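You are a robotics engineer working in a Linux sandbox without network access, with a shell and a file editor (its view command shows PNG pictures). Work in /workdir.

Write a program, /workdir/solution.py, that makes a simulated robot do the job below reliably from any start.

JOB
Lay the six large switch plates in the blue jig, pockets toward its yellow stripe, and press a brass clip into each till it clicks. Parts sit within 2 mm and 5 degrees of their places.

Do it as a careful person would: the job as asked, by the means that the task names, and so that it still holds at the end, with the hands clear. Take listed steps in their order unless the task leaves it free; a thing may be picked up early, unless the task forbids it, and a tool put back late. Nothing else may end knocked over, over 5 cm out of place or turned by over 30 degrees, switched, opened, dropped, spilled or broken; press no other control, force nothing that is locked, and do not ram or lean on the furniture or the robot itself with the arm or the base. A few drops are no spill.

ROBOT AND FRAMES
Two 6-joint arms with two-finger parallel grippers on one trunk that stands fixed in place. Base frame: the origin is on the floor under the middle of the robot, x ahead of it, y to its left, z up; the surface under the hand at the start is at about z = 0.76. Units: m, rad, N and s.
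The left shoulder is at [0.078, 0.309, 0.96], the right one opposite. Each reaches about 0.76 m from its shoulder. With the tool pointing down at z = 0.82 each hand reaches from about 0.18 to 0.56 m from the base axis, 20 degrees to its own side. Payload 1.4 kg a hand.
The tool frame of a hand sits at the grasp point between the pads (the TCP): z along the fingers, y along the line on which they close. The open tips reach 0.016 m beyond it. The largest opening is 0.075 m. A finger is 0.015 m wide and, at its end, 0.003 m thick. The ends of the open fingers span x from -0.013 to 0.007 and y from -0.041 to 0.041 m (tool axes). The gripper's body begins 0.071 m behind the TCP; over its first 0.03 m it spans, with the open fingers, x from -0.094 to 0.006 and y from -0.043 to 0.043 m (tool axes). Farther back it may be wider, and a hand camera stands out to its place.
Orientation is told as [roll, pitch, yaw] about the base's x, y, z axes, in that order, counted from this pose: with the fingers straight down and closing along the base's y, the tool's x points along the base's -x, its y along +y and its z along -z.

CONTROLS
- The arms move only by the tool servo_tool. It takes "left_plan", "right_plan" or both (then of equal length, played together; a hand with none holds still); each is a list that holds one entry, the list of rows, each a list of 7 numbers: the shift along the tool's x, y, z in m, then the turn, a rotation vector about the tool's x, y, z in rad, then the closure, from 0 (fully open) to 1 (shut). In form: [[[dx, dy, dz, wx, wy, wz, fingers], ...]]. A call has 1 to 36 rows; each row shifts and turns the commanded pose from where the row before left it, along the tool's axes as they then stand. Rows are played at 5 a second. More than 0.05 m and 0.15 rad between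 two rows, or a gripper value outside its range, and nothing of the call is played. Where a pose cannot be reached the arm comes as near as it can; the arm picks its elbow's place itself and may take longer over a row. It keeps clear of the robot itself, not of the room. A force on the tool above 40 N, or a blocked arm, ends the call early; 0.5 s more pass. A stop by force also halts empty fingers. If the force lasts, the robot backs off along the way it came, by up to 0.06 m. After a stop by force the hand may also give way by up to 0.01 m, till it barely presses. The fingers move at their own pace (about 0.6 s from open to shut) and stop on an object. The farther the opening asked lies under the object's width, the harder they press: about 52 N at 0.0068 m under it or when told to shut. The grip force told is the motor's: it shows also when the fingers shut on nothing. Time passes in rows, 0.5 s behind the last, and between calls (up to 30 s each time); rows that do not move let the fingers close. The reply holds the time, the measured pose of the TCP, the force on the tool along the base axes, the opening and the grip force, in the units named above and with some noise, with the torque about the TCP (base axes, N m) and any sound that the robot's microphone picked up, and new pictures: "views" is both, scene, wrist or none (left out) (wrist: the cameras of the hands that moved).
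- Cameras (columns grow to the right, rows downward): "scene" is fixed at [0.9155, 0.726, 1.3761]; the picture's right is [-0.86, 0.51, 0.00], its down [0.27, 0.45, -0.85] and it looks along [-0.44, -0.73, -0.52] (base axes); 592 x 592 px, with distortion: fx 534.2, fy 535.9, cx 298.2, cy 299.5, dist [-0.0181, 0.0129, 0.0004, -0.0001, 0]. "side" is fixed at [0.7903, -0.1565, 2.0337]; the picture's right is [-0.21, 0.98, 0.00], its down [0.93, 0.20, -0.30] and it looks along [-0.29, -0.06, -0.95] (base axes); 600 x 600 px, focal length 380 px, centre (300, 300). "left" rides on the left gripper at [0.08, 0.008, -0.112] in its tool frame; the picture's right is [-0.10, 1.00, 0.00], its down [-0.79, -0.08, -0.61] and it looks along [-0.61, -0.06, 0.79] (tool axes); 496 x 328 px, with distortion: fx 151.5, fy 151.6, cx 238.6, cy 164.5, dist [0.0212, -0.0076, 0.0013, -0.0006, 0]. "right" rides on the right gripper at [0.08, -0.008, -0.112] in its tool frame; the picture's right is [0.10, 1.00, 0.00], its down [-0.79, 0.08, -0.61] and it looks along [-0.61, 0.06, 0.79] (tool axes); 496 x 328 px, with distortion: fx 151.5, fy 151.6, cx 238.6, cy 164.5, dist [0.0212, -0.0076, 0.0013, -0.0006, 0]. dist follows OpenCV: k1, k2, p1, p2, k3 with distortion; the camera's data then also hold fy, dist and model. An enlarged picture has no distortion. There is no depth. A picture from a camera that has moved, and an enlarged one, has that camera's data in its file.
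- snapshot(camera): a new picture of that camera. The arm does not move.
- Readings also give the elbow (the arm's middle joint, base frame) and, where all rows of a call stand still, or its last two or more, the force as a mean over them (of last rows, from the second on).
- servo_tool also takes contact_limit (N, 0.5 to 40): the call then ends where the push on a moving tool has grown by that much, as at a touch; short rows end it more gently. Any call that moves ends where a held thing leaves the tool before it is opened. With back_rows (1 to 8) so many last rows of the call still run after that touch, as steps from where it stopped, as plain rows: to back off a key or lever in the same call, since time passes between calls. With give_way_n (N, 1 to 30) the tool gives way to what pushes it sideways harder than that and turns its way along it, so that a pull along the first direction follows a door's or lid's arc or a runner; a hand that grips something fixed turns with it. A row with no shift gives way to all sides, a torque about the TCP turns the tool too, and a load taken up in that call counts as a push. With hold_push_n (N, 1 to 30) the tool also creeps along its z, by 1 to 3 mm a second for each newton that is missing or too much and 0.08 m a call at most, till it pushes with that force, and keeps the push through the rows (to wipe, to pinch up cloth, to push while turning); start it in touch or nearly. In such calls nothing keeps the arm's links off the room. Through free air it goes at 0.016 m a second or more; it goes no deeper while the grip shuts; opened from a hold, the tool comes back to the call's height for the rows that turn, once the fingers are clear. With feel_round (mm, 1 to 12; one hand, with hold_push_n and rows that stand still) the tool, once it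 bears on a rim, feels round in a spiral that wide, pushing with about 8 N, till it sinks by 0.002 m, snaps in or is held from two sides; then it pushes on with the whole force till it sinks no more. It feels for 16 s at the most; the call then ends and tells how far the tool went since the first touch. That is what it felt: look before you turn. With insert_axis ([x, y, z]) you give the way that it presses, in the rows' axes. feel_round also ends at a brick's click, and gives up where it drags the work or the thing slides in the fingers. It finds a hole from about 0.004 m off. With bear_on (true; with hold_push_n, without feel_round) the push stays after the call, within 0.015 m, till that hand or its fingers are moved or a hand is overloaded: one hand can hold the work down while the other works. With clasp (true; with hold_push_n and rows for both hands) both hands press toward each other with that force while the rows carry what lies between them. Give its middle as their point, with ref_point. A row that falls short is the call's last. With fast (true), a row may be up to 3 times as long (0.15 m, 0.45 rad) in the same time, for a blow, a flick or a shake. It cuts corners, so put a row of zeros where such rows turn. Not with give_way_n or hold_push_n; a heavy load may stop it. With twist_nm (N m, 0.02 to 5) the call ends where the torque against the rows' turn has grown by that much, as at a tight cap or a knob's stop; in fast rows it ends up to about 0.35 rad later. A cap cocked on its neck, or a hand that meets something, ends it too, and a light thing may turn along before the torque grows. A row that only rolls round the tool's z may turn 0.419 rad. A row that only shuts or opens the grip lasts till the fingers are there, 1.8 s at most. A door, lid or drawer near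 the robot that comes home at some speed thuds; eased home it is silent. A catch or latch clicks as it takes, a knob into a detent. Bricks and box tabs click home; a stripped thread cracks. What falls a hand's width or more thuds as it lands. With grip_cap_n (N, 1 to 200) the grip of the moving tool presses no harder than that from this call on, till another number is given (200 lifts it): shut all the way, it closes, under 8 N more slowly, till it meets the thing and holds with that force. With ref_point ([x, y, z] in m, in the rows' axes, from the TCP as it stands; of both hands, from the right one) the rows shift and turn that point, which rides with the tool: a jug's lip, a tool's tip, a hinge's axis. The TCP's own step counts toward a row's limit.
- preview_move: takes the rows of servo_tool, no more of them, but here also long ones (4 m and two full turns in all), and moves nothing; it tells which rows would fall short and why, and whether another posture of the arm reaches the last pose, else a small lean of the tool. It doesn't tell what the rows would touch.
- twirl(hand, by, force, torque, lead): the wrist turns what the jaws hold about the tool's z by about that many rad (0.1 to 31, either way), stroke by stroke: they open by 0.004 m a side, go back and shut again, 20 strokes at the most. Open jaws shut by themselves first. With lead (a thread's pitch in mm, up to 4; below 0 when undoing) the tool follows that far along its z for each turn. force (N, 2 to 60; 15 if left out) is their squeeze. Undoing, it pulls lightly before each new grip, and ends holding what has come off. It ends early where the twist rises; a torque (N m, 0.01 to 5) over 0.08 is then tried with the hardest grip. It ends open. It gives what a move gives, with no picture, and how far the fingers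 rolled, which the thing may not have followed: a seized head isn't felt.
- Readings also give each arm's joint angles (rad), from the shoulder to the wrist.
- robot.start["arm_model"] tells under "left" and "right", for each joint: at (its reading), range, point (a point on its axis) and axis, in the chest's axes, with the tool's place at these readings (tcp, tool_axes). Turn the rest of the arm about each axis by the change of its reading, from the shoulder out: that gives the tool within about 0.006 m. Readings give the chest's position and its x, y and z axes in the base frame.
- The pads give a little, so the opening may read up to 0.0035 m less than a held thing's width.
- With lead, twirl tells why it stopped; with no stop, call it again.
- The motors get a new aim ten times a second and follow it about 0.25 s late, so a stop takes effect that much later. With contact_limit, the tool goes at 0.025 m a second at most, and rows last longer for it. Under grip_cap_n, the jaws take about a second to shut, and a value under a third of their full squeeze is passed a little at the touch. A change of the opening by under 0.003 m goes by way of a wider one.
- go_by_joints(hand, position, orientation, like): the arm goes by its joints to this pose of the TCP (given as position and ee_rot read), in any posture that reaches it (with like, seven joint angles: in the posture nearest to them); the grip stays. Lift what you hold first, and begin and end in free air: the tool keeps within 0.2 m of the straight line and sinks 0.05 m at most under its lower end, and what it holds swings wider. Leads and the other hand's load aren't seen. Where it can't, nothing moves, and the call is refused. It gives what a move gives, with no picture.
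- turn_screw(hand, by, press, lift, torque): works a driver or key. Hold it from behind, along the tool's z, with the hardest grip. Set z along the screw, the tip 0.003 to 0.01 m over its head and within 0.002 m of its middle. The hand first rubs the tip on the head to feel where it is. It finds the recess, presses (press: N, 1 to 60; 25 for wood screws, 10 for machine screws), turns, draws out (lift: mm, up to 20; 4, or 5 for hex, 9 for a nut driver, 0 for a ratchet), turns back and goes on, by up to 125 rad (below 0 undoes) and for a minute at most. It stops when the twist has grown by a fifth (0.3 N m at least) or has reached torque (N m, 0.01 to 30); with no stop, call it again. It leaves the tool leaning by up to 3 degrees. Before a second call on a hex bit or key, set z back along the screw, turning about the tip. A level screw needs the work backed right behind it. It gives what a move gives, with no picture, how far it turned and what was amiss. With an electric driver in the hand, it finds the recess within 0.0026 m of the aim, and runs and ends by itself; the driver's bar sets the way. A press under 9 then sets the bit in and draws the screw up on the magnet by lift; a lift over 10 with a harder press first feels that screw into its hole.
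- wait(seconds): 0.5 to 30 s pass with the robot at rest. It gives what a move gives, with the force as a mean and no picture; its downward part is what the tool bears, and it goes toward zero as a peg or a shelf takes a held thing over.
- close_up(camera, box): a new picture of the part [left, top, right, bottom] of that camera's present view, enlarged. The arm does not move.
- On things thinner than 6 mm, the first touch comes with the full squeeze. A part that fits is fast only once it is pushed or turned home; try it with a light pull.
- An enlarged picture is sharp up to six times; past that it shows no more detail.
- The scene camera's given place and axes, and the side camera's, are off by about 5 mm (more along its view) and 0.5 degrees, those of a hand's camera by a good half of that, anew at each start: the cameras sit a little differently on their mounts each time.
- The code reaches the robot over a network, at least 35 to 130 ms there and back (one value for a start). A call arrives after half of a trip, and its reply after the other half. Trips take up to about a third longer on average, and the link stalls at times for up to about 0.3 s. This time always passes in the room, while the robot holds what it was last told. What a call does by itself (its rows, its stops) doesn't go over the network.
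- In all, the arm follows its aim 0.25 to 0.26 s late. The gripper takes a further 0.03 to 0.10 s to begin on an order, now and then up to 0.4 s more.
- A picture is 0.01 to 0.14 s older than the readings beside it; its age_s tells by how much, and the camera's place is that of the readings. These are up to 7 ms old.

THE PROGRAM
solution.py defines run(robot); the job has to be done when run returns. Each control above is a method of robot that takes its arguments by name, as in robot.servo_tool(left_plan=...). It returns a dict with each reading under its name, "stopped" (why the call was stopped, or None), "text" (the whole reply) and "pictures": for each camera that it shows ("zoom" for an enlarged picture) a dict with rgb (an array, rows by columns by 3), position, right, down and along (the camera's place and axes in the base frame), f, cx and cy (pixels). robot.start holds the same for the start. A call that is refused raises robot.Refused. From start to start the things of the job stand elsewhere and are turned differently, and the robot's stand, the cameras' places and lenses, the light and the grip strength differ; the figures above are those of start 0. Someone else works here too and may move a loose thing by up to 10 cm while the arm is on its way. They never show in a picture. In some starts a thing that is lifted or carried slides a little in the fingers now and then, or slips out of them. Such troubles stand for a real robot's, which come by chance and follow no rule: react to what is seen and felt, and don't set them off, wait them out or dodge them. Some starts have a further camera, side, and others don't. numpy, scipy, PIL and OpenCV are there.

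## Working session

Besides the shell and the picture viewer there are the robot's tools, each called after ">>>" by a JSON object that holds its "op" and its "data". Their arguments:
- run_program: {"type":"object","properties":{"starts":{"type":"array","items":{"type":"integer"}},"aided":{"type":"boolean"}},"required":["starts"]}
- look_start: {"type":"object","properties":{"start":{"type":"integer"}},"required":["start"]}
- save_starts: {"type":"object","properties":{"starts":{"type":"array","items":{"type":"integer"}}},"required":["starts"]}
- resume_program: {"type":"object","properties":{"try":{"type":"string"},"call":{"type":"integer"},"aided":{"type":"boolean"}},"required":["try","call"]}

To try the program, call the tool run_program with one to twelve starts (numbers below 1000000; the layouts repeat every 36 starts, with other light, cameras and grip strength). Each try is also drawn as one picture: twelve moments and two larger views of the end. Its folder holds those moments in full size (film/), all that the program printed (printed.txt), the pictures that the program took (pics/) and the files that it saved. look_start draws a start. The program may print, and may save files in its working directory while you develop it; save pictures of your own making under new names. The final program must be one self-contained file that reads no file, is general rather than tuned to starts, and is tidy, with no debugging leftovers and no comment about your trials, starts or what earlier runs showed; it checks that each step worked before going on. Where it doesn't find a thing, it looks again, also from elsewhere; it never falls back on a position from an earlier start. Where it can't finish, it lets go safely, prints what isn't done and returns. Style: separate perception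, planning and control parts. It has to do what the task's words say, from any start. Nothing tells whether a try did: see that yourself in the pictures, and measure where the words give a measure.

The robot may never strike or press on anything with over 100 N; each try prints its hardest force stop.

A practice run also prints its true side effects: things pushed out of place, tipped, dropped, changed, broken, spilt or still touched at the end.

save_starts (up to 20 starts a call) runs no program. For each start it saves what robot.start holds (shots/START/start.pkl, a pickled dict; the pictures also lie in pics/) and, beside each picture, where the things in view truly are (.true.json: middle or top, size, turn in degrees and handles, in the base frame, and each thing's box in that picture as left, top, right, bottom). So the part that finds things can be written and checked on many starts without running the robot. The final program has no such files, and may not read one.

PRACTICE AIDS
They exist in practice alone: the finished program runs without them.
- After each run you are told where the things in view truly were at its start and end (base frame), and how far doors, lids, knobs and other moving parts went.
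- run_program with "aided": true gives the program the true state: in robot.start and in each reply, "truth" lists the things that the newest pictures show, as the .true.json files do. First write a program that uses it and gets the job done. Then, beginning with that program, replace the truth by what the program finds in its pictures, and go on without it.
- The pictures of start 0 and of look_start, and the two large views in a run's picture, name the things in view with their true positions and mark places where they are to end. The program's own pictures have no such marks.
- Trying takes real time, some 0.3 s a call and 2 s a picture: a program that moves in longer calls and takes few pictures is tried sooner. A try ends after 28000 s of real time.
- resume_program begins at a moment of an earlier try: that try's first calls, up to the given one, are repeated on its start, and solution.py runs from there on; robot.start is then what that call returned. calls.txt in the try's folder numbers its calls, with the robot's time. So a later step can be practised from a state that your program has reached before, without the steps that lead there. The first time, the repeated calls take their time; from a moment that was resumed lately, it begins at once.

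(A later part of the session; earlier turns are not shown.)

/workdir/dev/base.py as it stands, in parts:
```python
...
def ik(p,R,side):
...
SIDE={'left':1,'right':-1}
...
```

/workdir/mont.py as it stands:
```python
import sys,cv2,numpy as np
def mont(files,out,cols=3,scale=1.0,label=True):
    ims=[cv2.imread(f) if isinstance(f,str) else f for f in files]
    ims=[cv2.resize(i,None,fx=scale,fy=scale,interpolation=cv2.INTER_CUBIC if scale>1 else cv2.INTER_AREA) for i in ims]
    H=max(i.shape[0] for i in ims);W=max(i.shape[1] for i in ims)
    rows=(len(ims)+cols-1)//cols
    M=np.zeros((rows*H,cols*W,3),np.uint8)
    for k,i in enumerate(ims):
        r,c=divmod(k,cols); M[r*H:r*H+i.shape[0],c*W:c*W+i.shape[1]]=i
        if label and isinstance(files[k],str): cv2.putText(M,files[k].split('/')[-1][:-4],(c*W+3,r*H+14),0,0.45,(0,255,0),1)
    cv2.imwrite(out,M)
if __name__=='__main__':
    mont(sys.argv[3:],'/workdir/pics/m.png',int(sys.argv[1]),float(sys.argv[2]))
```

```bash
cd /workdir; python3 -c "
exec(open('dev/base.py').read())
from mont import mont
for s in (5,11,17):
  L=pickle.load(open(f'runs/006_start{s}/log.pkl','rb'))
  for i,e in enumerate(L):
    if 'h' in e and (e['r']['stopped'] or np.linalg.norm(e['cmd'][0]-e['r'][e['h']+'_position'])>0.012): print(s,i,e['h'],e['cmd'][0],e['r'][e['h']+'_position'],e['r'][e['h']+'_ee_rot'],e['r'][e['h']+'_force'],e['r']['stopped'])
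L=pickle.load(open(f'runs/006_start0/log.pkl','rb'))
mont([e['pic']['rgb'][...,::-1] for e in L if e['tag']=='obj'],'pics/m.png',4,0.95)
"
```

```text
5 10 left [ 0.3571 -0.0418  0.8253] [0.3722, 0.0052, 0.8392] [0.04, -0.026, 0.271] [-3.0, 3.0, 0.6] None
5 12 left [0.4049 0.1238 0.8626] [0.3946, 0.1794, 0.8604] [-0.176, 0.188, -0.71] [2.1, -1.7, -0.2] None
5 14 left [ 0.3773 -0.0048  0.8284] [0.3914, 0.0496, 0.8405] [-0.073, 0.33, 0.164] [2.1, -0.9, 0.9] None
5 16 left [0.3653 0.1286 0.8477] [0.3504, 0.1729, 0.8492] [-0.126, 0.026, -0.841] [4.3, -2.6, -0.2] None
5 18 left [0.3891 0.1037 0.8802] [0.384, 0.1585, 0.8847] [-0.168, 0.309, 0.323] [-4.5, -0.6, -0.4] None
5 20 left [0.4411 0.0294 0.8989] [0.4508, 0.0994, 0.904] [-0.197, -0.007, 0.12] [-6.8, 2.6, -1.8] None
5 22 left [0.3371 0.0264 0.9055] [0.3807, 0.0813, 0.9152] [-0.05, 0.276, 0.145] [-0.6, 0.2, -1.6] None
5 24 left [ 0.3443 -0.003   0.8782] [0.3884, 0.0523, 0.8835] [-0.164, -0.086, -0.646] [0.1, -0.3, 0.2] None
5 26 left [0.4168 0.1258 0.9002] [0.4355, 0.1916, 0.8991] [-0.042, 0.098, 0.009] [1.2, 0.1, 0.1] None
5 28 left [0.428  0.1019 0.9064] [0.4488, 0.1737, 0.9014] [-0.014, 0.098, 0.674] [3.1, -0.5, 0.0] None
5 30 left [ 0.3413 -0.0119  0.8682] [0.3889, 0.0424, 0.8811] [-0.181, 0.124, 0.189] [-3.6, 1.2, -1.1] None
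5 32 left [0.4063 0.038  0.8421] [0.4423, 0.0966, 0.8514] [0.056, 0.098, 1.084] [-1.5, 0.6, -0.7] None
5 34 left [0.3839 0.0312 0.8656] [0.4221, 0.094, 0.8708] [-0.072, 0.056, 0.007] [-3.8, 1.4, -1.5] None
5 36 left [0.342  0.0056 0.8297] [0.3874, 0.0561, 0.8341] [-0.173, -0.072, 0.588] [3.9, -1.5, -0.6] None
5 38 left [0.3441 0.1878 0.8635] [0.353, 0.2352, 0.8571] [-0.038, 0.269, 0.274] [-1.7, -0.3, -0.8] None
5 40 left [0.3975 0.002  0.8931] [0.4437, 0.0699, 0.9057] [-0.073, 0.168, 0.848] [-1.5, 0.9, -0.1] None
5 42 left [0.4118 0.0069 0.8241] [0.4556, 0.0687, 0.8384] [-0.164, -0.129, -0.009] [-1.9, 1.3, 1.0] None
5 44 left [0.3845 0.1568 0.878 ] [0.3958, 0.2106, 0.8696] [-0.042, -0.131, -0.246] [-0.3, 0.3, -1.4] None
5 46 left [0.4278 0.0956 0.8338] [0.4532, 0.1607, 0.8381] [0.033, 0.086, -0.052] [-6.3, 2.9, -0.3] None
5 48 left [ 0.3839 -0.0077  0.812 ] [0.4303, 0.0525, 0.8176] [-0.071, 0.002, 0.201] [0.1, 0.6, 0.2] None
5 51 left [0.3839 0.0723 0.812 ] [0.4117, 0.1297, 0.8087] [-0.071, 0.005, 0.211] [4.5, -1.5, -0.9] None
5 54 left [0.3839 0.1523 0.812 ] [0.3967, 0.2056, 0.804] [-0.073, 0.009, 0.209] [3.4, -0.4, -1.2] None
5 57 left [0.3839 0.1523 0.872 ] [0.3955, 0.2125, 0.8616] [-0.075, 0.002, 0.209] [0.8, -0.4, -1.2] None
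5 58 left [0.418 0.297 0.866] [0.3983, 0.3579, 0.8503] [-0.078, -0.005, 0.209] [-4.0, -1.6, -0.5] None
5 59 left [0.418 0.297 0.811] [0.4032, 0.356, 0.7987] [-0.082, -0.014, 0.204] [0.3, 0.5, 1.4] None
5 61 left [0.4391 0.3183 0.811 ] [0.4205, 0.3782, 0.7948] [-0.073, 0.047, 0.982] [-0.5, -0.1, 0.9] None
5 63 left [0.418 0.297 0.811] [0.4, 0.355, 0.7898] [0.014, 0.093, 1.796] [2.0, 1.2, 0.7] None
5 65 left [0.4387 0.2753 0.811 ] [0.4308, 0.3368, 0.7962] [-0.058, -0.073, -0.595] [4.8, -0.4, -0.5] None
5 67 left [0.418 0.297 0.811] [0.4016, 0.3527, 0.7912] [-0.014, -0.091, -1.4] [-0.3, 0.1, 0.5] None
5 69 left [0.458  0.2967 0.811 ] [0.4448, 0.3622, 0.7965] [-0.088, 0.277, 0.157] [-0.1, 0.3, 0.1] None
5 71 left [0.418 0.297 0.811] [0.4002, 0.353, 0.7904] [-0.098, -0.44, 0.225] [2.8, 0.5, -1.5] None
5 74 left [0.418 0.297 0.881] [0.4017, 0.3594, 0.8646] [-0.089, -0.016, 0.204] [-3.0, -1.1, -0.9] None
5 75 left [0.46 0.1  0.88] [0.4834, 0.1779, 0.8853] [-0.108, -0.017, 0.201] [-5.0, 1.3, -1.3] None
5 76 left [0.46 0.1  0.88] [0.4839, 0.1773, 0.886] [-0.108, -0.017, 0.199] [-3.5, 0.3, -1.3] None
5 78 left [0.46 0.1  0.88] [0.4843, 0.1773, 0.8855] [-0.108, -0.016, 0.201] [-4.1, -0.4, -1.2] None
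5 80 left [0.46 0.1  0.88] [0.4838, 0.1774, 0.8856] [-0.107, -0.014, 0.201] [-4.4, 1.3, 0.1] None
5 82 left [0.46 0.1  0.88] [0.4843, 0.1772, 0.8851] [-0.107, -0.012, 0.202] [-1.3, 0.0, 0.6] None
5 84 left [0.46 0.1  0.88] [0.4843, 0.177, 0.8851] [-0.107, -0.014, 0.202] [0.6, 0.3, 0.0] None
5 88 left [0.2625 0.465  0.9744] [0.2142, 0.4981, 0.9382] [-0.091, 0.005, 0.215] [0.4, -0.4, -0.7] None
5 101 right [ 0.3744 -0.0026  0.9031] [0.3862, 0.006, 0.9037] [-0.057, 0.223, -0.789] [-6.8, -3.3, -1.9] None
5 139 right [0.3839 0.1523 0.812 ] [0.4128, 0.1086, 0.8209] [0.138, -0.12, -0.007] [-3.3, -3.5, -0.4] None
5 142 right [0.3839 0.1523 0.872 ] [0.411, 0.1041, 0.8649] [0.153, -0.139, -0.012] [0.0, -0.4, -1.4] None
5 143 right [ 0.433 -0.256  0.865] [0.4686, -0.2988, 0.811] [0.154, -0.161, -0.012] [-1.8, -0.2, 1.1] None
5 144 right [ 0.433 -0.256  0.81 ] [0.4726, -0.2956, 0.7894] [0.131, -0.159, 0.066] [-5.0, -0.4, 14.9] None
5 146 right [ 0.4512 -0.2322  0.81  ] [0.4913, -0.2802, 0.7873] [-0.059, -0.166, 0.883] [-0.1, -0.6, 10.3] None
5 148 right [ 0.433 -0.256  0.81 ] [0.4989, -0.2674, 0.7915] [-0.269, -0.199, 1.751] [0.4, -0.1, 0.2] stopped in row 6 (right hand): the force on the tool passed its limit at 40 N (the readings are from after the stop); the commanded pose is now the measured one
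5 150 right [ 0.4563 -0.2749  0.81  ] [0.5276, -0.2891, 0.7996] [0.337, -0.07, -0.672] [-4.1, 0.7, 2.1] None
5 152 right [ 0.433 -0.256  0.81 ] [0.506, -0.2734, 0.7935] [0.274, 0.204, -1.447] [0.1, -0.6, 1.9] None
5 154 right [ 0.4727 -0.2513  0.81  ] [0.5695, -0.2672, 0.8134] [0.217, -0.122, -0.019] [-4.8, 0.8, 1.2] stopped in row 12 (right hand): the force on the tool passed its limit at 40 N (the readings are from after the stop); the commanded pose is now the measured one
5 156 right [ 0.433 -0.256  0.81 ] [0.4901, -0.2653, 0.7919] [0.279, -0.635, -0.22] [-11.2, -0.9, 21.2] None
5 159 right [ 0.433 -0.256  0.88 ] [0.4932, -0.275, 0.8566] [0.265, -0.324, -0.202] [-3.0, 1.2, 1.0] None
5 160 right [ 0.46 -0.2   0.88] [0.5248, -0.2283, 0.8808] [0.274, -0.318, -0.194] [-5.2, -0.4, -0.6] None
5 161 right [ 0.46 -0.2   0.88] [0.5249, -0.2279, 0.8811] [0.274, -0.32, -0.194] [-3.7, -0.2, 0.1] None
5 163 right [ 0.46 -0.2   0.88] [0.525, -0.2279, 0.881] [0.274, -0.32, -0.194] [-3.4, -0.3, -1.0] None
5 165 right [ 0.46 -0.2   0.88] [0.5251, -0.228, 0.8811] [0.274, -0.32, -0.194] [-2.7, -0.5, -0.2] None
5 167 right [ 0.46 -0.2   0.88] [0.5252, -0.228, 0.8811] [0.274, -0.32, -0.194] [-3.1, -1.0, 0.5] None
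5 169 right [ 0.46 -0.2   0.88] [0.5252, -0.2281, 0.8811] [0.274, -0.32, -0.194] [-2.5, -0.2, -1.0] None
5 173 right [ 0.3212 -0.1024  0.977 ] [0.3764, -0.1243, 0.9477] [0.279, -0.323, -0.201] [3.1, 1.9, 1.1] None
11 24 left [0.3535 0.1936 0.8328] [0.3457, 0.1854, 0.8261] [-0.103, 0.14, -0.34] [3.1, -2.6, -0.6] None
11 32 left [0.3575 0.1177 0.9084] [0.3511, 0.1132, 0.8975] [-0.005, -0.037, 0.597] [1.6, -0.5, -0.7] None
11 46 left [0.4192 0.1674 0.909 ] [0.4179, 0.1345, 0.8892] [0.12, 0.173, 0.188] [6.5, -3.8, 0.6] None
11 48 left [0.3973 0.0155 0.812 ] [0.3992, -0.0178, 0.8043] [-0.021, -0.106, -0.046] [2.5, -2.7, 0.6] None
11 51 left [0.3973 0.0955 0.812 ] [0.3943, 0.0623, 0.7931] [-0.002, -0.084, -0.04] [3.8, -1.9, -1.7] None
11 54 left [0.3973 0.1755 0.812 ] [0.399, 0.1434, 0.7929] [0.007, -0.087, -0.039] [3.9, -2.6, -1.6] None
11 57 left [0.3973 0.1755 0.872 ] [0.3927, 0.1463, 0.8485] [0.007, -0.089, -0.039] [-0.9, -0.5, -0.8] None
11 58 left [0.459 0.426 0.866] [0.4693, 0.3904, 0.8581] [0.004, -0.113, -0.039] [-4.6, -1.1, -0.9] None
11 59 left [0.459 0.426 0.811] [0.4765, 0.3915, 0.809] [-0.03, -0.112, 0.257] [-0.2, 0.2, 0.3] None
11 61 left [0.4725 0.4528 0.811 ] [0.4883, 0.4166, 0.8061] [-0.092, -0.052, 1.058] [-1.5, -0.7, 0.6] None
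11 63 left [0.459 0.426 0.811] [0.4716, 0.3919, 0.7957] [-0.076, 0.035, 1.864] [4.3, 2.8, -1.6] None
11 65 left [0.4854 0.4118 0.811 ] [0.4993, 0.3757, 0.8049] [0.038, -0.093, -0.524] [1.8, -0.1, 0.3] None
11 67 left [0.459 0.426 0.811] [0.4725, 0.3887, 0.796] [0.077, -0.032, -1.33] [3.5, 0.7, -0.9] None
11 69 left [0.4971 0.438  0.811 ] [0.5137, 0.4001, 0.8084] [-0.018, 0.08, -0.114] [-7.2, -1.6, -0.7] None
11 71 left [0.459 0.426 0.811] [0.4629, 0.4013, 0.7931] [-0.05, -0.601, -0.068] [3.1, 0.6, -1.9] None
11 74 left [0.459 0.426 0.881] [0.4508, 0.406, 0.8694] [0.007, -0.187, -0.389] [-5.0, -1.6, -0.3] None
11 75 left [0.46 0.1  0.88] [0.3248, 0.1048, 0.8647] [-0.002, -0.178, -0.403] [-0.5, 1.5, -0.9] None
11 76 left [0.46 0.1  0.88] [0.3249, 0.1046, 0.8647] [-0.002, -0.178, -0.403] [-2.2, 1.8, 0.2] None
11 78 left [0.46 0.1  0.88] [0.3248, 0.105, 0.8636] [-0.002, -0.175, -0.401] [-1.0, 1.0, -0.3] None
11 80 left [0.46 0.1  0.88] [0.3251, 0.1048, 0.8636] [-0.002, -0.173, -0.403] [-1.7, 1.3, 0.4] None
11 82 left [0.46 0.1  0.88] [0.3251, 0.1047, 0.8637] [-0.002, -0.174, -0.403] [-0.8, 0.5, -0.7] None
11 84 left [0.46 0.1  0.88] [0.325, 0.1046, 0.8637] [-0.002, -0.174, -0.4] [-0.2, 0.6, 0.0] None
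11 88 left [0.2993 0.1518 0.9762] [0.1948, 0.2142, 0.9279] [0.007, -0.185, -0.396] [-0.2, -0.6, 0.1] None
11 136 right [0.3973 0.0955 0.812 ] [0.3991, 0.0612, 0.8135] [-0.01, -0.005, -0.002] [-0.9, 0.0, -0.2] None
11 139 right [0.3973 0.1755 0.812 ] [0.3969, 0.0601, 0.8027] [-0.023, 0.009, -0.002] [2.0, 0.5, -0.9] None
11 142 right [0.3973 0.1755 0.872 ] [0.3998, 0.0635, 0.8256] [0.002, -0.017, -0.002] [-2.4, -2.4, 1.0] None
11 143 right [ 0.436 -0.191  0.865] [0.428, -0.3029, 0.8149] [-0.019, 0.014, -0.011] [-1.3, 0.3, -0.8] None
11 144 right [ 0.436 -0.191  0.81 ] [0.4341, -0.305, 0.7765] [-0.016, -0.007, 0.236] [-0.9, 0.5, 0.7] stopped in row 3 (right hand): the force on the tool passed its limit at 40 N (the readings are from after the stop); the commanded pose is now the measured one
11 146 right [ 0.4501 -0.1645  0.81  ] [0.4518, -0.2798, 0.7778] [-0.019, -0.002, 1.023] [0.8, -0.3, 0.0] None
11 148 right [ 0.436 -0.191  0.81 ] [0.4414, -0.2922, 0.7779] [-0.037, -0.016, 1.84] [2.6, 3.1, 2.7] None
11 150 right [ 0.4621 -0.2059  0.81  ] [0.4622, -0.3177, 0.7789] [0.002, -0.026, -0.557] [-0.4, -1.3, 1.8] None
11 152 right [ 0.436 -0.191  0.81 ] [0.4407, -0.309, 0.7765] [0.021, -0.04, -1.356] [2.8, -0.6, -0.4] None
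11 154 right [ 0.4744 -0.1799  0.81  ] [0.4751, -0.2933, 0.7814] [-0.008, 0.281, 0.221] [-5.6, -0.9, 0.9] None
11 156 right [ 0.436 -0.191  0.81 ] [0.4363, -0.3028, 0.7735] [-0.021, -0.45, 0.241] [3.8, 0.7, -1.3] None
11 159 right [ 0.436 -0.191  0.88 ] [0.4324, -0.3019, 0.8465] [-0.003, -0.02, -0.044] [-4.1, 0.2, -1.1] None
11 160 right [ 0.46 -0.2   0.88] [0.4578, -0.3069, 0.8475] [-0.002, -0.024, -0.044] [-4.5, 0.7, -0.8] None
11 161 right [ 0.46 -0.2   0.88] [0.4579, -0.3077, 0.8474] [-0.004, -0.026, -0.046] [-2.2, 0.6, 0.5] None
11 163 right [ 0.46 -0.2   0.88] [0.4579, -0.3079, 0.8473] [-0.004, -0.024, -0.045] [-3.2, 1.0, 0.1] None
11 165 right [ 0.46 -0.2   0.88] [0.458, -0.3091, 0.8473] [-0.002, -0.025, -0.047] [-1.9, 0.9, 0.3] None
11 167 right [ 0.46 -0.2   0.88] [0.4575, -0.3094, 0.8472] [-0.005, -0.021, -0.047] [-2.4, -0.4, 0.3] None
11 169 right [ 0.46 -0.2   0.88] [0.4575, -0.31, 0.8472] [-0.005, -0.023, -0.049] [-2.0, 0.9, -0.4] None
11 173 right [ 0.2809 -0.4336  0.9739] [0.2666, -0.5367, 0.935] [-0.012, 0.009, -0.054] [0.9, 0.5, -1.1] None
17 26 left [ 0.3707 -0.0561  0.871 ] [0.3495, 0.0272, 0.8897] [0.064, -0.196, -0.812] [-1.8, 1.5, 0.7] None
17 28 left [0.4351 0.1185 0.8993] [0.5214, 0.0661, 0.9572] [0.41, -0.149, -1.808] [-5.6, 3.5, -1.8] None
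17 30 left [0.3572 0.1283 0.8606] [0.5023, 0.1305, 0.8922] [0.197, -0.388, -1.073] [6.0, -2.2, -0.2] None
17 32 left [0.4389 0.0444 0.853 ] [0.4705, 0.0179, 0.9019] [0.086, -0.375, -0.414] [-4.3, 4.1, -2.6] None
17 34 left [0.4057 0.1072 0.8903] [0.5004, 0.0814, 0.9272] [0.298, -0.082, -1.313] [5.1, -3.1, 1.1] None
17 36 left [ 0.357  -0.0342  0.8974] [0.356, 0.0555, 0.9066] [-0.138, -0.197, -0.3] [0.7, -1.1, 0.3] None
17 38 left [0.3291 0.1546 0.839 ] [0.5132, 0.164, 0.8778] [0.291, -0.065, -1.278] [-5.7, 2.2, -0.3] None
17 40 left [ 0.4153 -0.0247  0.8535] [0.4044, 0.0, 0.888] [-0.012, -0.143, -0.956] [-1.3, 1.2, 0.3] None
17 42 left [0.3379 0.0623 0.8718] [0.4359, 0.1159, 0.8905] [0.155, -0.269, -1.215] [3.9, -3.1, -0.2] None
17 44 left [0.4153 0.1158 0.8316] [0.5184, 0.0749, 0.8889] [-0.117, -0.216, -0.544] [-1.9, 0.7, 0.8] None
17 46 left [0.372  0.0416 0.8529] [0.4291, 0.0848, 0.8753] [0.089, -0.428, -1.009] [3.6, -1.9, -0.2] None
17 48 left [ 0.3811 -0.0315  0.812 ] [0.3777, 0.0353, 0.8331] [0.169, -0.249, -1.135] [-2.9, 2.8, 0.4] None
17 51 left [0.3811 0.0485 0.812 ] [0.4481, 0.0735, 0.8458] [0.185, -0.244, -1.122] [-3.6, 1.7, -0.3] None
17 54 left [0.3811 0.1285 0.812 ] [0.5182, 0.1098, 0.8615] [0.187, -0.242, -1.122] [-4.0, 2.6, -0.9] None
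17 57 left [0.3811 0.1285 0.872 ] [0.5027, 0.1184, 0.9067] [0.168, -0.22, -1.119] [1.8, -1.5, -1.4] None
17 58 left [0.46  0.359 0.866] [0.5609, 0.1248, 0.9355] [0.188, -0.244, -1.124] [-2.4, 0.6, -0.1] None
17 59 left [0.46  0.359 0.811] [0.5759, 0.1182, 0.881] [0.152, -0.265, -0.991] [-3.3, 1.0, 0.9] None
17 61 left [0.4775 0.3833 0.811 ] [0.5753, 0.1181, 0.8808] [0.143, -0.27, -0.963] [1.9, -1.1, 0.0] None
17 63 left [0.46  0.359 0.811] [0.5549, 0.1431, 0.8585] [-0.089, -0.257, -0.138] [5.7, -1.6, 0.5] None
17 65 left [0.4838 0.3408 0.811 ] [0.5318, 0.1249, 0.8555] [0.257, 0.107, -2.464] [5.7, -1.8, -1.1] None
17 67 left [0.46  0.359 0.811] [0.5316, 0.1248, 0.8552] [0.255, 0.105, -2.464] [2.7, -1.9, -0.1] None
17 69 left [0.4996 0.3648 0.811 ] [0.5505, 0.1049, 0.8749] [0.195, 0.014, -1.442] [-0.9, 0.0, 0.4] None
17 71 left [0.46  0.359 0.811] [0.5437, 0.1449, 0.852] [0.218, -0.693, -1.574] [2.9, 0.6, -0.1] None
17 74 left [0.46  0.359 0.881] [0.5306, 0.1612, 0.9219] [0.222, -0.243, -1.63] [-0.8, 0.3, -0.6] None
17 75 left [0.46 0.1  0.88] [0.2791, 0.1633, 0.8637] [0.217, -0.236, -1.644] [1.6, -1.7, -0.1] None
17 76 left [0.46 0.1  0.88] [0.279, 0.1632, 0.864] [0.218, -0.237, -1.646] [1.4, -0.2, -0.2] None
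17 78 left [0.46 0.1  0.88] [0.2791, 0.1635, 0.8639] [0.217, -0.237, -1.644] [2.2, -0.2, -0.3] None
17 80 left [0.46 0.1  0.88] [0.2791, 0.1647, 0.8638] [0.223, -0.234, -1.641] [-0.2, -0.5, -0.2] None
17 82 left [0.46 0.1  0.88] [0.2789, 0.1645, 0.8638] [0.223, -0.234, -1.642] [0.7, 0.7, -0.6] None
17 84 left [0.46 0.1  0.88] [0.2785, 0.1643, 0.8638] [0.223, -0.234, -1.639] [1.4, -0.8, -0.2] None
17 88 left [0.3127 0.114  0.9772] [0.2779, 0.3316, 0.923] [0.22, -0.23, -1.639] [-2.2, -1.0, -1.9] None
17 113 right [ 0.3819 -0.0313  0.8663] [0.3763, -0.0411, 0.8605] [0.098, -0.199, 0.33] [-1.7, -1.4, -1.7] None
17 115 right [0.3916 0.0411 0.8785] [0.3924, 0.0353, 0.8897] [0.002, -0.202, 0.063] [-4.6, -4.4, -1.1] None
17 123 right [0.422  0.0348 0.881 ] [0.4189, 0.0292, 0.8935] [0.141, -0.061, -0.283] [-6.2, -4.4, -1.9] None
17 139 right [0.3811 0.1285 0.812 ] [0.3859, 0.0908, 0.8246] [0.03, -0.044, -0.028] [-0.9, -1.5, 0.8] None
17 142 right [0.3811 0.1285 0.872 ] [0.3836, 0.0882, 0.8262] [0.019, -0.035, -0.028] [0.3, -0.5, -0.1] None
17 143 right [ 0.432 -0.22   0.865] [0.4224, -0.2669, 0.815] [-0.005, -0.026, -0.04] [1.2, -0.4, 0.1] None
17 144 right [ 0.432 -0.22   0.81 ] [0.434, -0.2672, 0.7849] [-0.005, -0.074, 0.161] [-1.7, -1.7, 9.4] None
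17 146 right [ 0.4479 -0.1946  0.81  ] [0.4562, -0.2431, 0.7875] [-0.084, -0.06, 0.97] [-2.3, -2.6, 7.8] None
17 148 right [ 0.432 -0.22   0.81 ] [0.4505, -0.2502, 0.7885] [-0.131, -0.012, 1.782] [0.6, 3.8, 9.8] None
17 150 right [ 0.457  -0.2366  0.81  ] [0.4443, -0.2752, 0.7835] [0.042, 0.004, -0.595] [-1.2, 0.0, 3.9] None
17 152 right [ 0.432 -0.22   0.81 ] [0.4328, -0.2518, 0.7813] [0.084, 0.061, -1.393] [0.0, -0.4, 8.6] None
17 154 right [ 0.4711 -0.2116  0.81  ] [0.4748, -0.2545, 0.7854] [0.019, 0.209, 0.166] [-2.6, -1.0, 4.7] None
17 156 right [ 0.432 -0.22   0.81 ] [0.4596, -0.2585, 0.7851] [0.005, -0.616, 0.166] [4.1, 2.6, 4.0] None
17 159 right [ 0.432 -0.22   0.88 ] [0.423, -0.26, 0.8367] [0.019, -0.053, -0.021] [-3.6, -0.1, 0.1] None
17 160 right [ 0.46 -0.2   0.88] [0.454, -0.243, 0.8381] [0.023, -0.058, -0.028] [-4.6, -1.2, 0.8] None
17 161 right [ 0.46 -0.2   0.88] [0.4544, -0.2429, 0.8382] [0.023, -0.059, -0.028] [-2.4, -0.3, -0.7] None
17 163 right [ 0.46 -0.2   0.88] [0.4547, -0.2431, 0.8382] [0.023, -0.059, -0.031] [-2.2, -1.3, 0.7] None
17 165 right [ 0.46 -0.2   0.88] [0.4547, -0.243, 0.8383] [0.023, -0.059, -0.031] [-1.4, -0.4, 0.0] None
17 167 right [ 0.46 -0.2   0.88] [0.4548, -0.2429, 0.8383] [0.023, -0.06, -0.03] [-2.2, -0.7, 0.0] None
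17 169 right [ 0.46 -0.2   0.88] [0.4549, -0.2429, 0.8383] [0.023, -0.06, -0.03] [-2.4, -0.5, 0.0] None
17 173 right [ 0.3015 -0.1404  1.0059] [0.2912, -0.1826, 0.9534] [0.037, -0.047, -0.026] [3.1, 1.7, 1.2] None
```

View /workdir/pics/m.png

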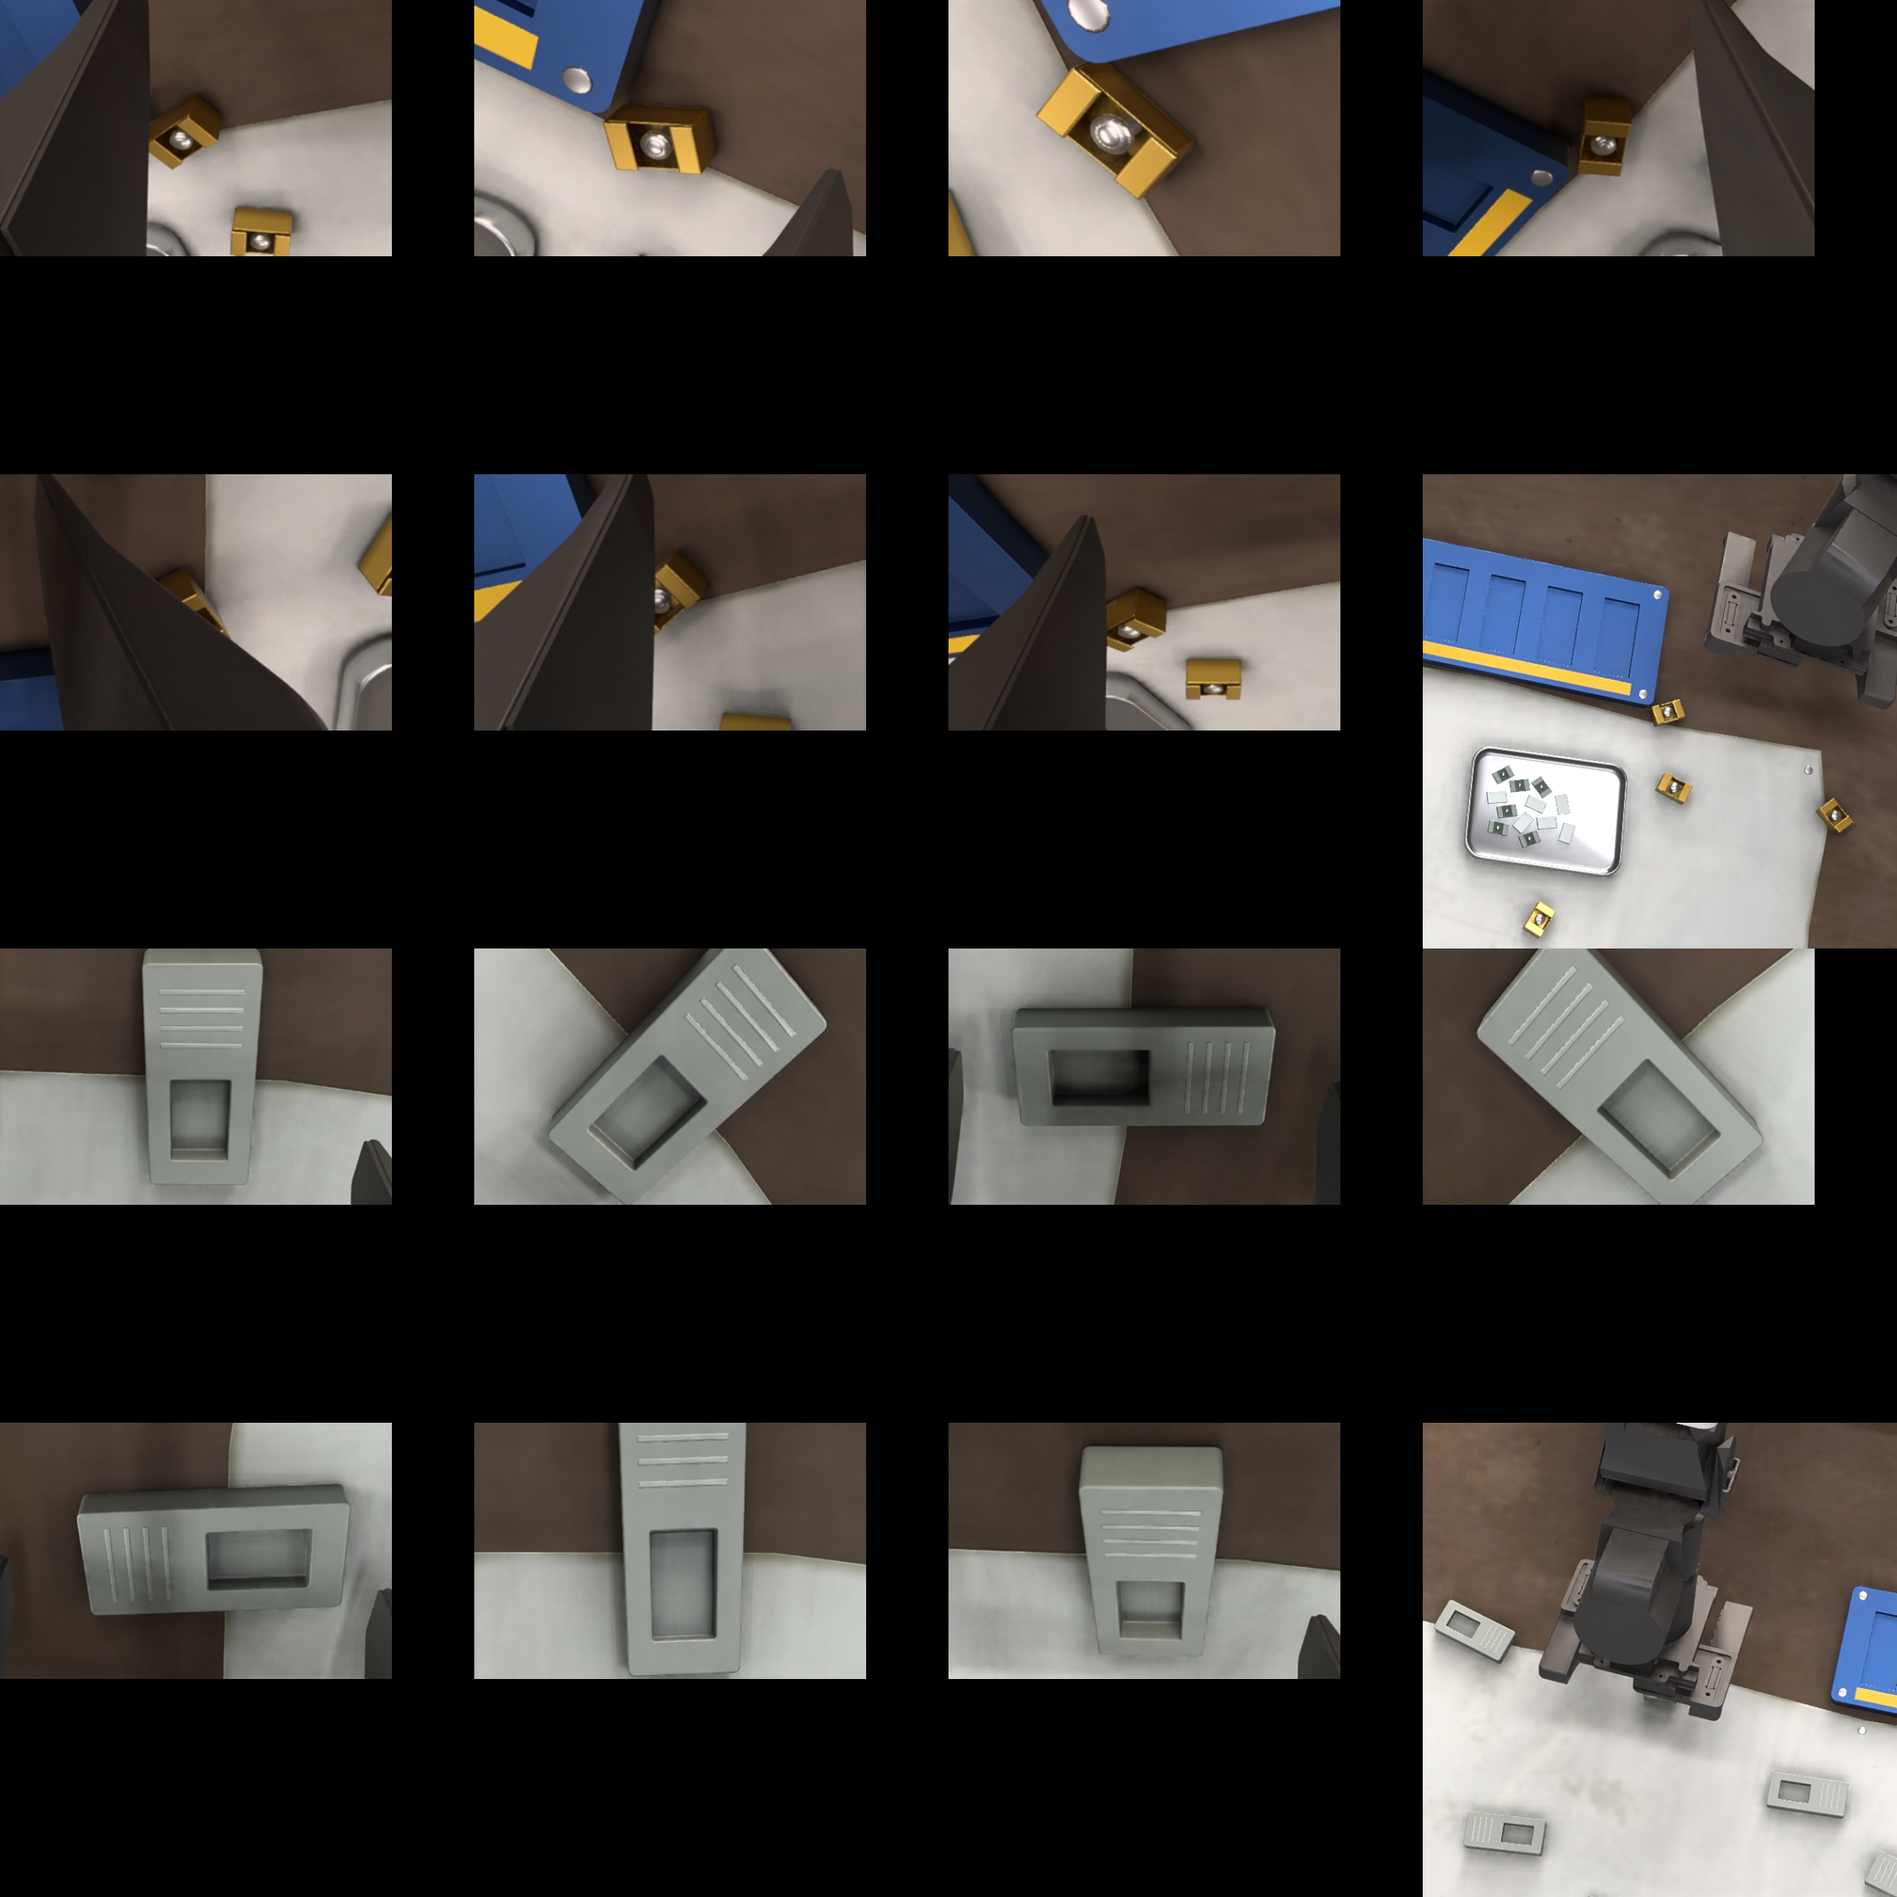

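```bash
cd /workdir; python3 -c "
exec(open('dev/base.py').read())
import re
for s in (0,5,11,17):
  L=pickle.load(open(f'runs/006_start{s}/log.pkl','rb'))
  n=0
  for i,e in enumerate(L):
    if 'h' in e:
      x=[l for l in e['r']['text'].split('\n') if not re.match(r'(t:|left_|right_|chest|(left|right) joints allow)',l)]
      if x and n<4: n+=1;print(s,i,e['h'],e['cmd'][0],ik(*e['cmd'],SIDE[e['h']]),x, [k for k in e['r'] if not re.match('left_|right_|chest',k)] if n==1 else '')
  # shrink logs
  for e in L:
    if 'pic' in e: e['pic']['rgb']=cv2.imencode('.png',e['pic']['rgb'])[1]
    e['r'].pop('truth',None)
  pickle.dump(L,open(f'dev/cal{s}.pkl','wb'))
"; ls -la dev; rm runs/006*/log.pkl
```

```text
0 40 left [ 0.341  -0.0776  0.8391] [-0.9145  0.9901 -0.6606 -0.4233 -0.0568 -0.0383] ['left hand out of reach, approached as far as the arm can: row 6 (row 6: the arm would meet the other arm; short by 0.01 m and 0.122 rad)'] ['stopped', 'text', 't', 'left hand out of reach, approached as far as the arm can', "left joints allow a turn about the tool's z of", 'truth']
0 48 left [ 0.3876 -0.1274  0.812 ] None ['left hand out of reach, approached as far as the arm can: row 3 (row 3: joint 4 at its end (1 is at the shoulder); short by 0.006 m and 0.017 rad)'] 
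0 88 left [0.2819 0.4371 1.0186] [ 0.4751  0.1093 -0.0146 -0.0983  0.0027 -0.4711] ['left hand out of reach, approached as far as the arm can: row 11 (row 11: joint 4 at its end (1 is at the shoulder); short by 0.006 m and 0.0 rad)'] 
0 131 right [ 0.3749 -0.045   0.9002] [ 0.6093  1.0172 -0.8786  0.0794  0.0737 -0.39  ] ['right hand out of reach, approached as far as the arm can: row 3 (row 3: joint 4 at its end (1 is at the shoulder); short by 0.012 m and 0.052 rad)'] 
5 10 left [ 0.3571 -0.0418  0.8253] [-0.8344  0.8907 -0.4252 -0.5052  0.1455  0.8809] ['left hand out of reach, approached as far as the arm can: row 3 (row 3: the arm would meet the other arm; short by 0.025 m and 0.105 rad)'] ['stopped', 'text', 't', 'left hand out of reach, approached as far as the arm can', "left joints allow a turn about the tool's z of", 'truth']
5 22 left [0.3371 0.0264 0.9055] [-0.6561  0.944  -0.7309  0.0658 -0.1382  0.6069] ['left hand out of reach, approached as far as the arm can: row 4 (row 4: joint 4 at its end (1 is at the shoulder); short by 0.026 m and 0.122 rad)'] 
5 139 right [0.3839 0.1523 0.812 ] None ["right hand out of reach, approached as far as the arm can: row 1 (row 1: the arm can't take that pose from this posture; short by 0.017 m and 0.0 rad)"] 
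5 142 right [0.3839 0.1523 0.872 ] None ["right hand out of reach, approached as far as the arm can: row 2 (row 2: the arm can't take that pose from this posture; short by 0.01 m and 0.0 rad)"] 
11 6 left [0.401  0.0554 0.8816] [-0.4926  1.0742 -0.8929  0.0468 -0.1773  0.613 ] ['left hand out of reach, approached as far as the arm can: row 4 (row 4: joint 4 at its end (1 is at the shoulder); short by 0.006 m and 0.035 rad)'] ['stopped', 'text', 't', 'left hand out of reach, approached as far as the arm can', "left joints allow a turn about the tool's z of", 'truth']
11 46 left [0.4192 0.1674 0.909 ] [-0.2918  0.989  -0.8314  0.1514 -0.0154  0.5006] ['left hand out of reach, approached as far as the arm can: row 5 (row 5: joint 4 at its end (1 is at the shoulder); short by 0.031 m and 0.087 rad)'] 
11 69 left [0.4971 0.438  0.811 ] None ['left hand out of reach, approached as far as the arm can: row 10 (row 10: joint 4 at its end (1 is at the shoulder); short by 0.004 m and 0.087 rad)'] 
11 88 left [0.2993 0.1518 0.9762] [-0.4823  0.1718  0.0811 -0.2628  0.0006  0.4823] ["left hand out of reach, approached as far as the arm can: row 6 (row 6: the arm would meet the robot's body; short by 0.008 m and 0.0 rad)"] 
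17 26 left [ 0.3707 -0.0561  0.871 ] [-0.7511  1.069  -0.9096 -0.1218 -0.0685  0.9981] ['left hand out of reach, approached as far as the arm can: row 1 (row 1: the arm would meet the other arm; short by 0.004 m and 0.052 rad)'] ['stopped', 'text', 't', 'left hand out of reach, approached as far as the arm can', "left joints allow a turn about the tool's z of", 'truth']
17 44 left [0.4153 0.1158 0.8316] [-0.3251  0.6545  0.0115 -0.7179 -0.1618  0.9098] ["left hand out of reach, approached as far as the arm can: row 6 (row 6: the arm can't take that pose from this posture; short by 0.01 m and 0.07 rad)"] 
17 58 left [0.46  0.359 0.866] [ 0.1321  0.7505 -0.3237 -0.4267  0.     -0.1321] ["left hand out of reach, approached as far as the arm can: row 2 (row 2: the arm can't take that pose from this posture; short by 0.01 m and 0.0 rad)"] 
17 61 left [0.4775 0.3833 0.811 ] [ 0.2624  0.86   -0.2931 -0.5669  0.      0.6841] ["left hand out of reach, approached as far as the arm can: row 1 (row 1: the arm can't take that pose from this posture; short by 0.006 m and 0.105 rad)"] 
total 73084
drwxr-xr-x 2 agent agent     4096 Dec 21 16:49 .
drwxr-xr-x 7 agent agent     4096 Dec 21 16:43 ..
-rw-r--r-- 1 agent agent     3350 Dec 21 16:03 base.py
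-rw-r--r-- 1 agent agent 18532627 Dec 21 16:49 cal0.pkl
-rw-r--r-- 1 agent agent 19107862 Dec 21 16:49 cal11.pkl
-rw-r--r-- 1 agent agent 18314160 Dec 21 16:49 cal17.pkl
-rw-r--r-- 1 agent agent 18853012 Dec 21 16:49 cal5.pkl
-rw-r--r-- 1 agent agent      626 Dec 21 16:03 e1.py
-rw-r--r-- 1 agent agent     3450 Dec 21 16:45 e2.py
```

```bash
cd /workdir; cat >> dev/base.py <<'EOF'
def load(f):
    L=pickle.load(open(f,'rb'))
    for e in L:
        if 'pic' in e and e['pic']['rgb'].ndim<3: e['pic']['rgb']=cv2.imdecode(e['pic']['rgb'],1)
    return L
EOF
python3 -c "
exec(open('dev/base.py').read())
from mont import mont
L=load('dev/cal0.pkl')
F=[e['pic']['rgb'][...,::-1] for e in L if e['tag']=='fing' and e['cam']=='right']
S=[e['pic']['rgb'][...,::-1] for e in L if e['tag']=='slot']
FS=[e['pic']['rgb'][150:478,50:546,::-1] for e in L if e['tag']=='fingside']
mont([S[1],S[3],S[4],F[0],F[2],F[3],F[4],FS[0],FS[1]],'pics/m.png',3,1.0)
"
```

```text
(no output)
```

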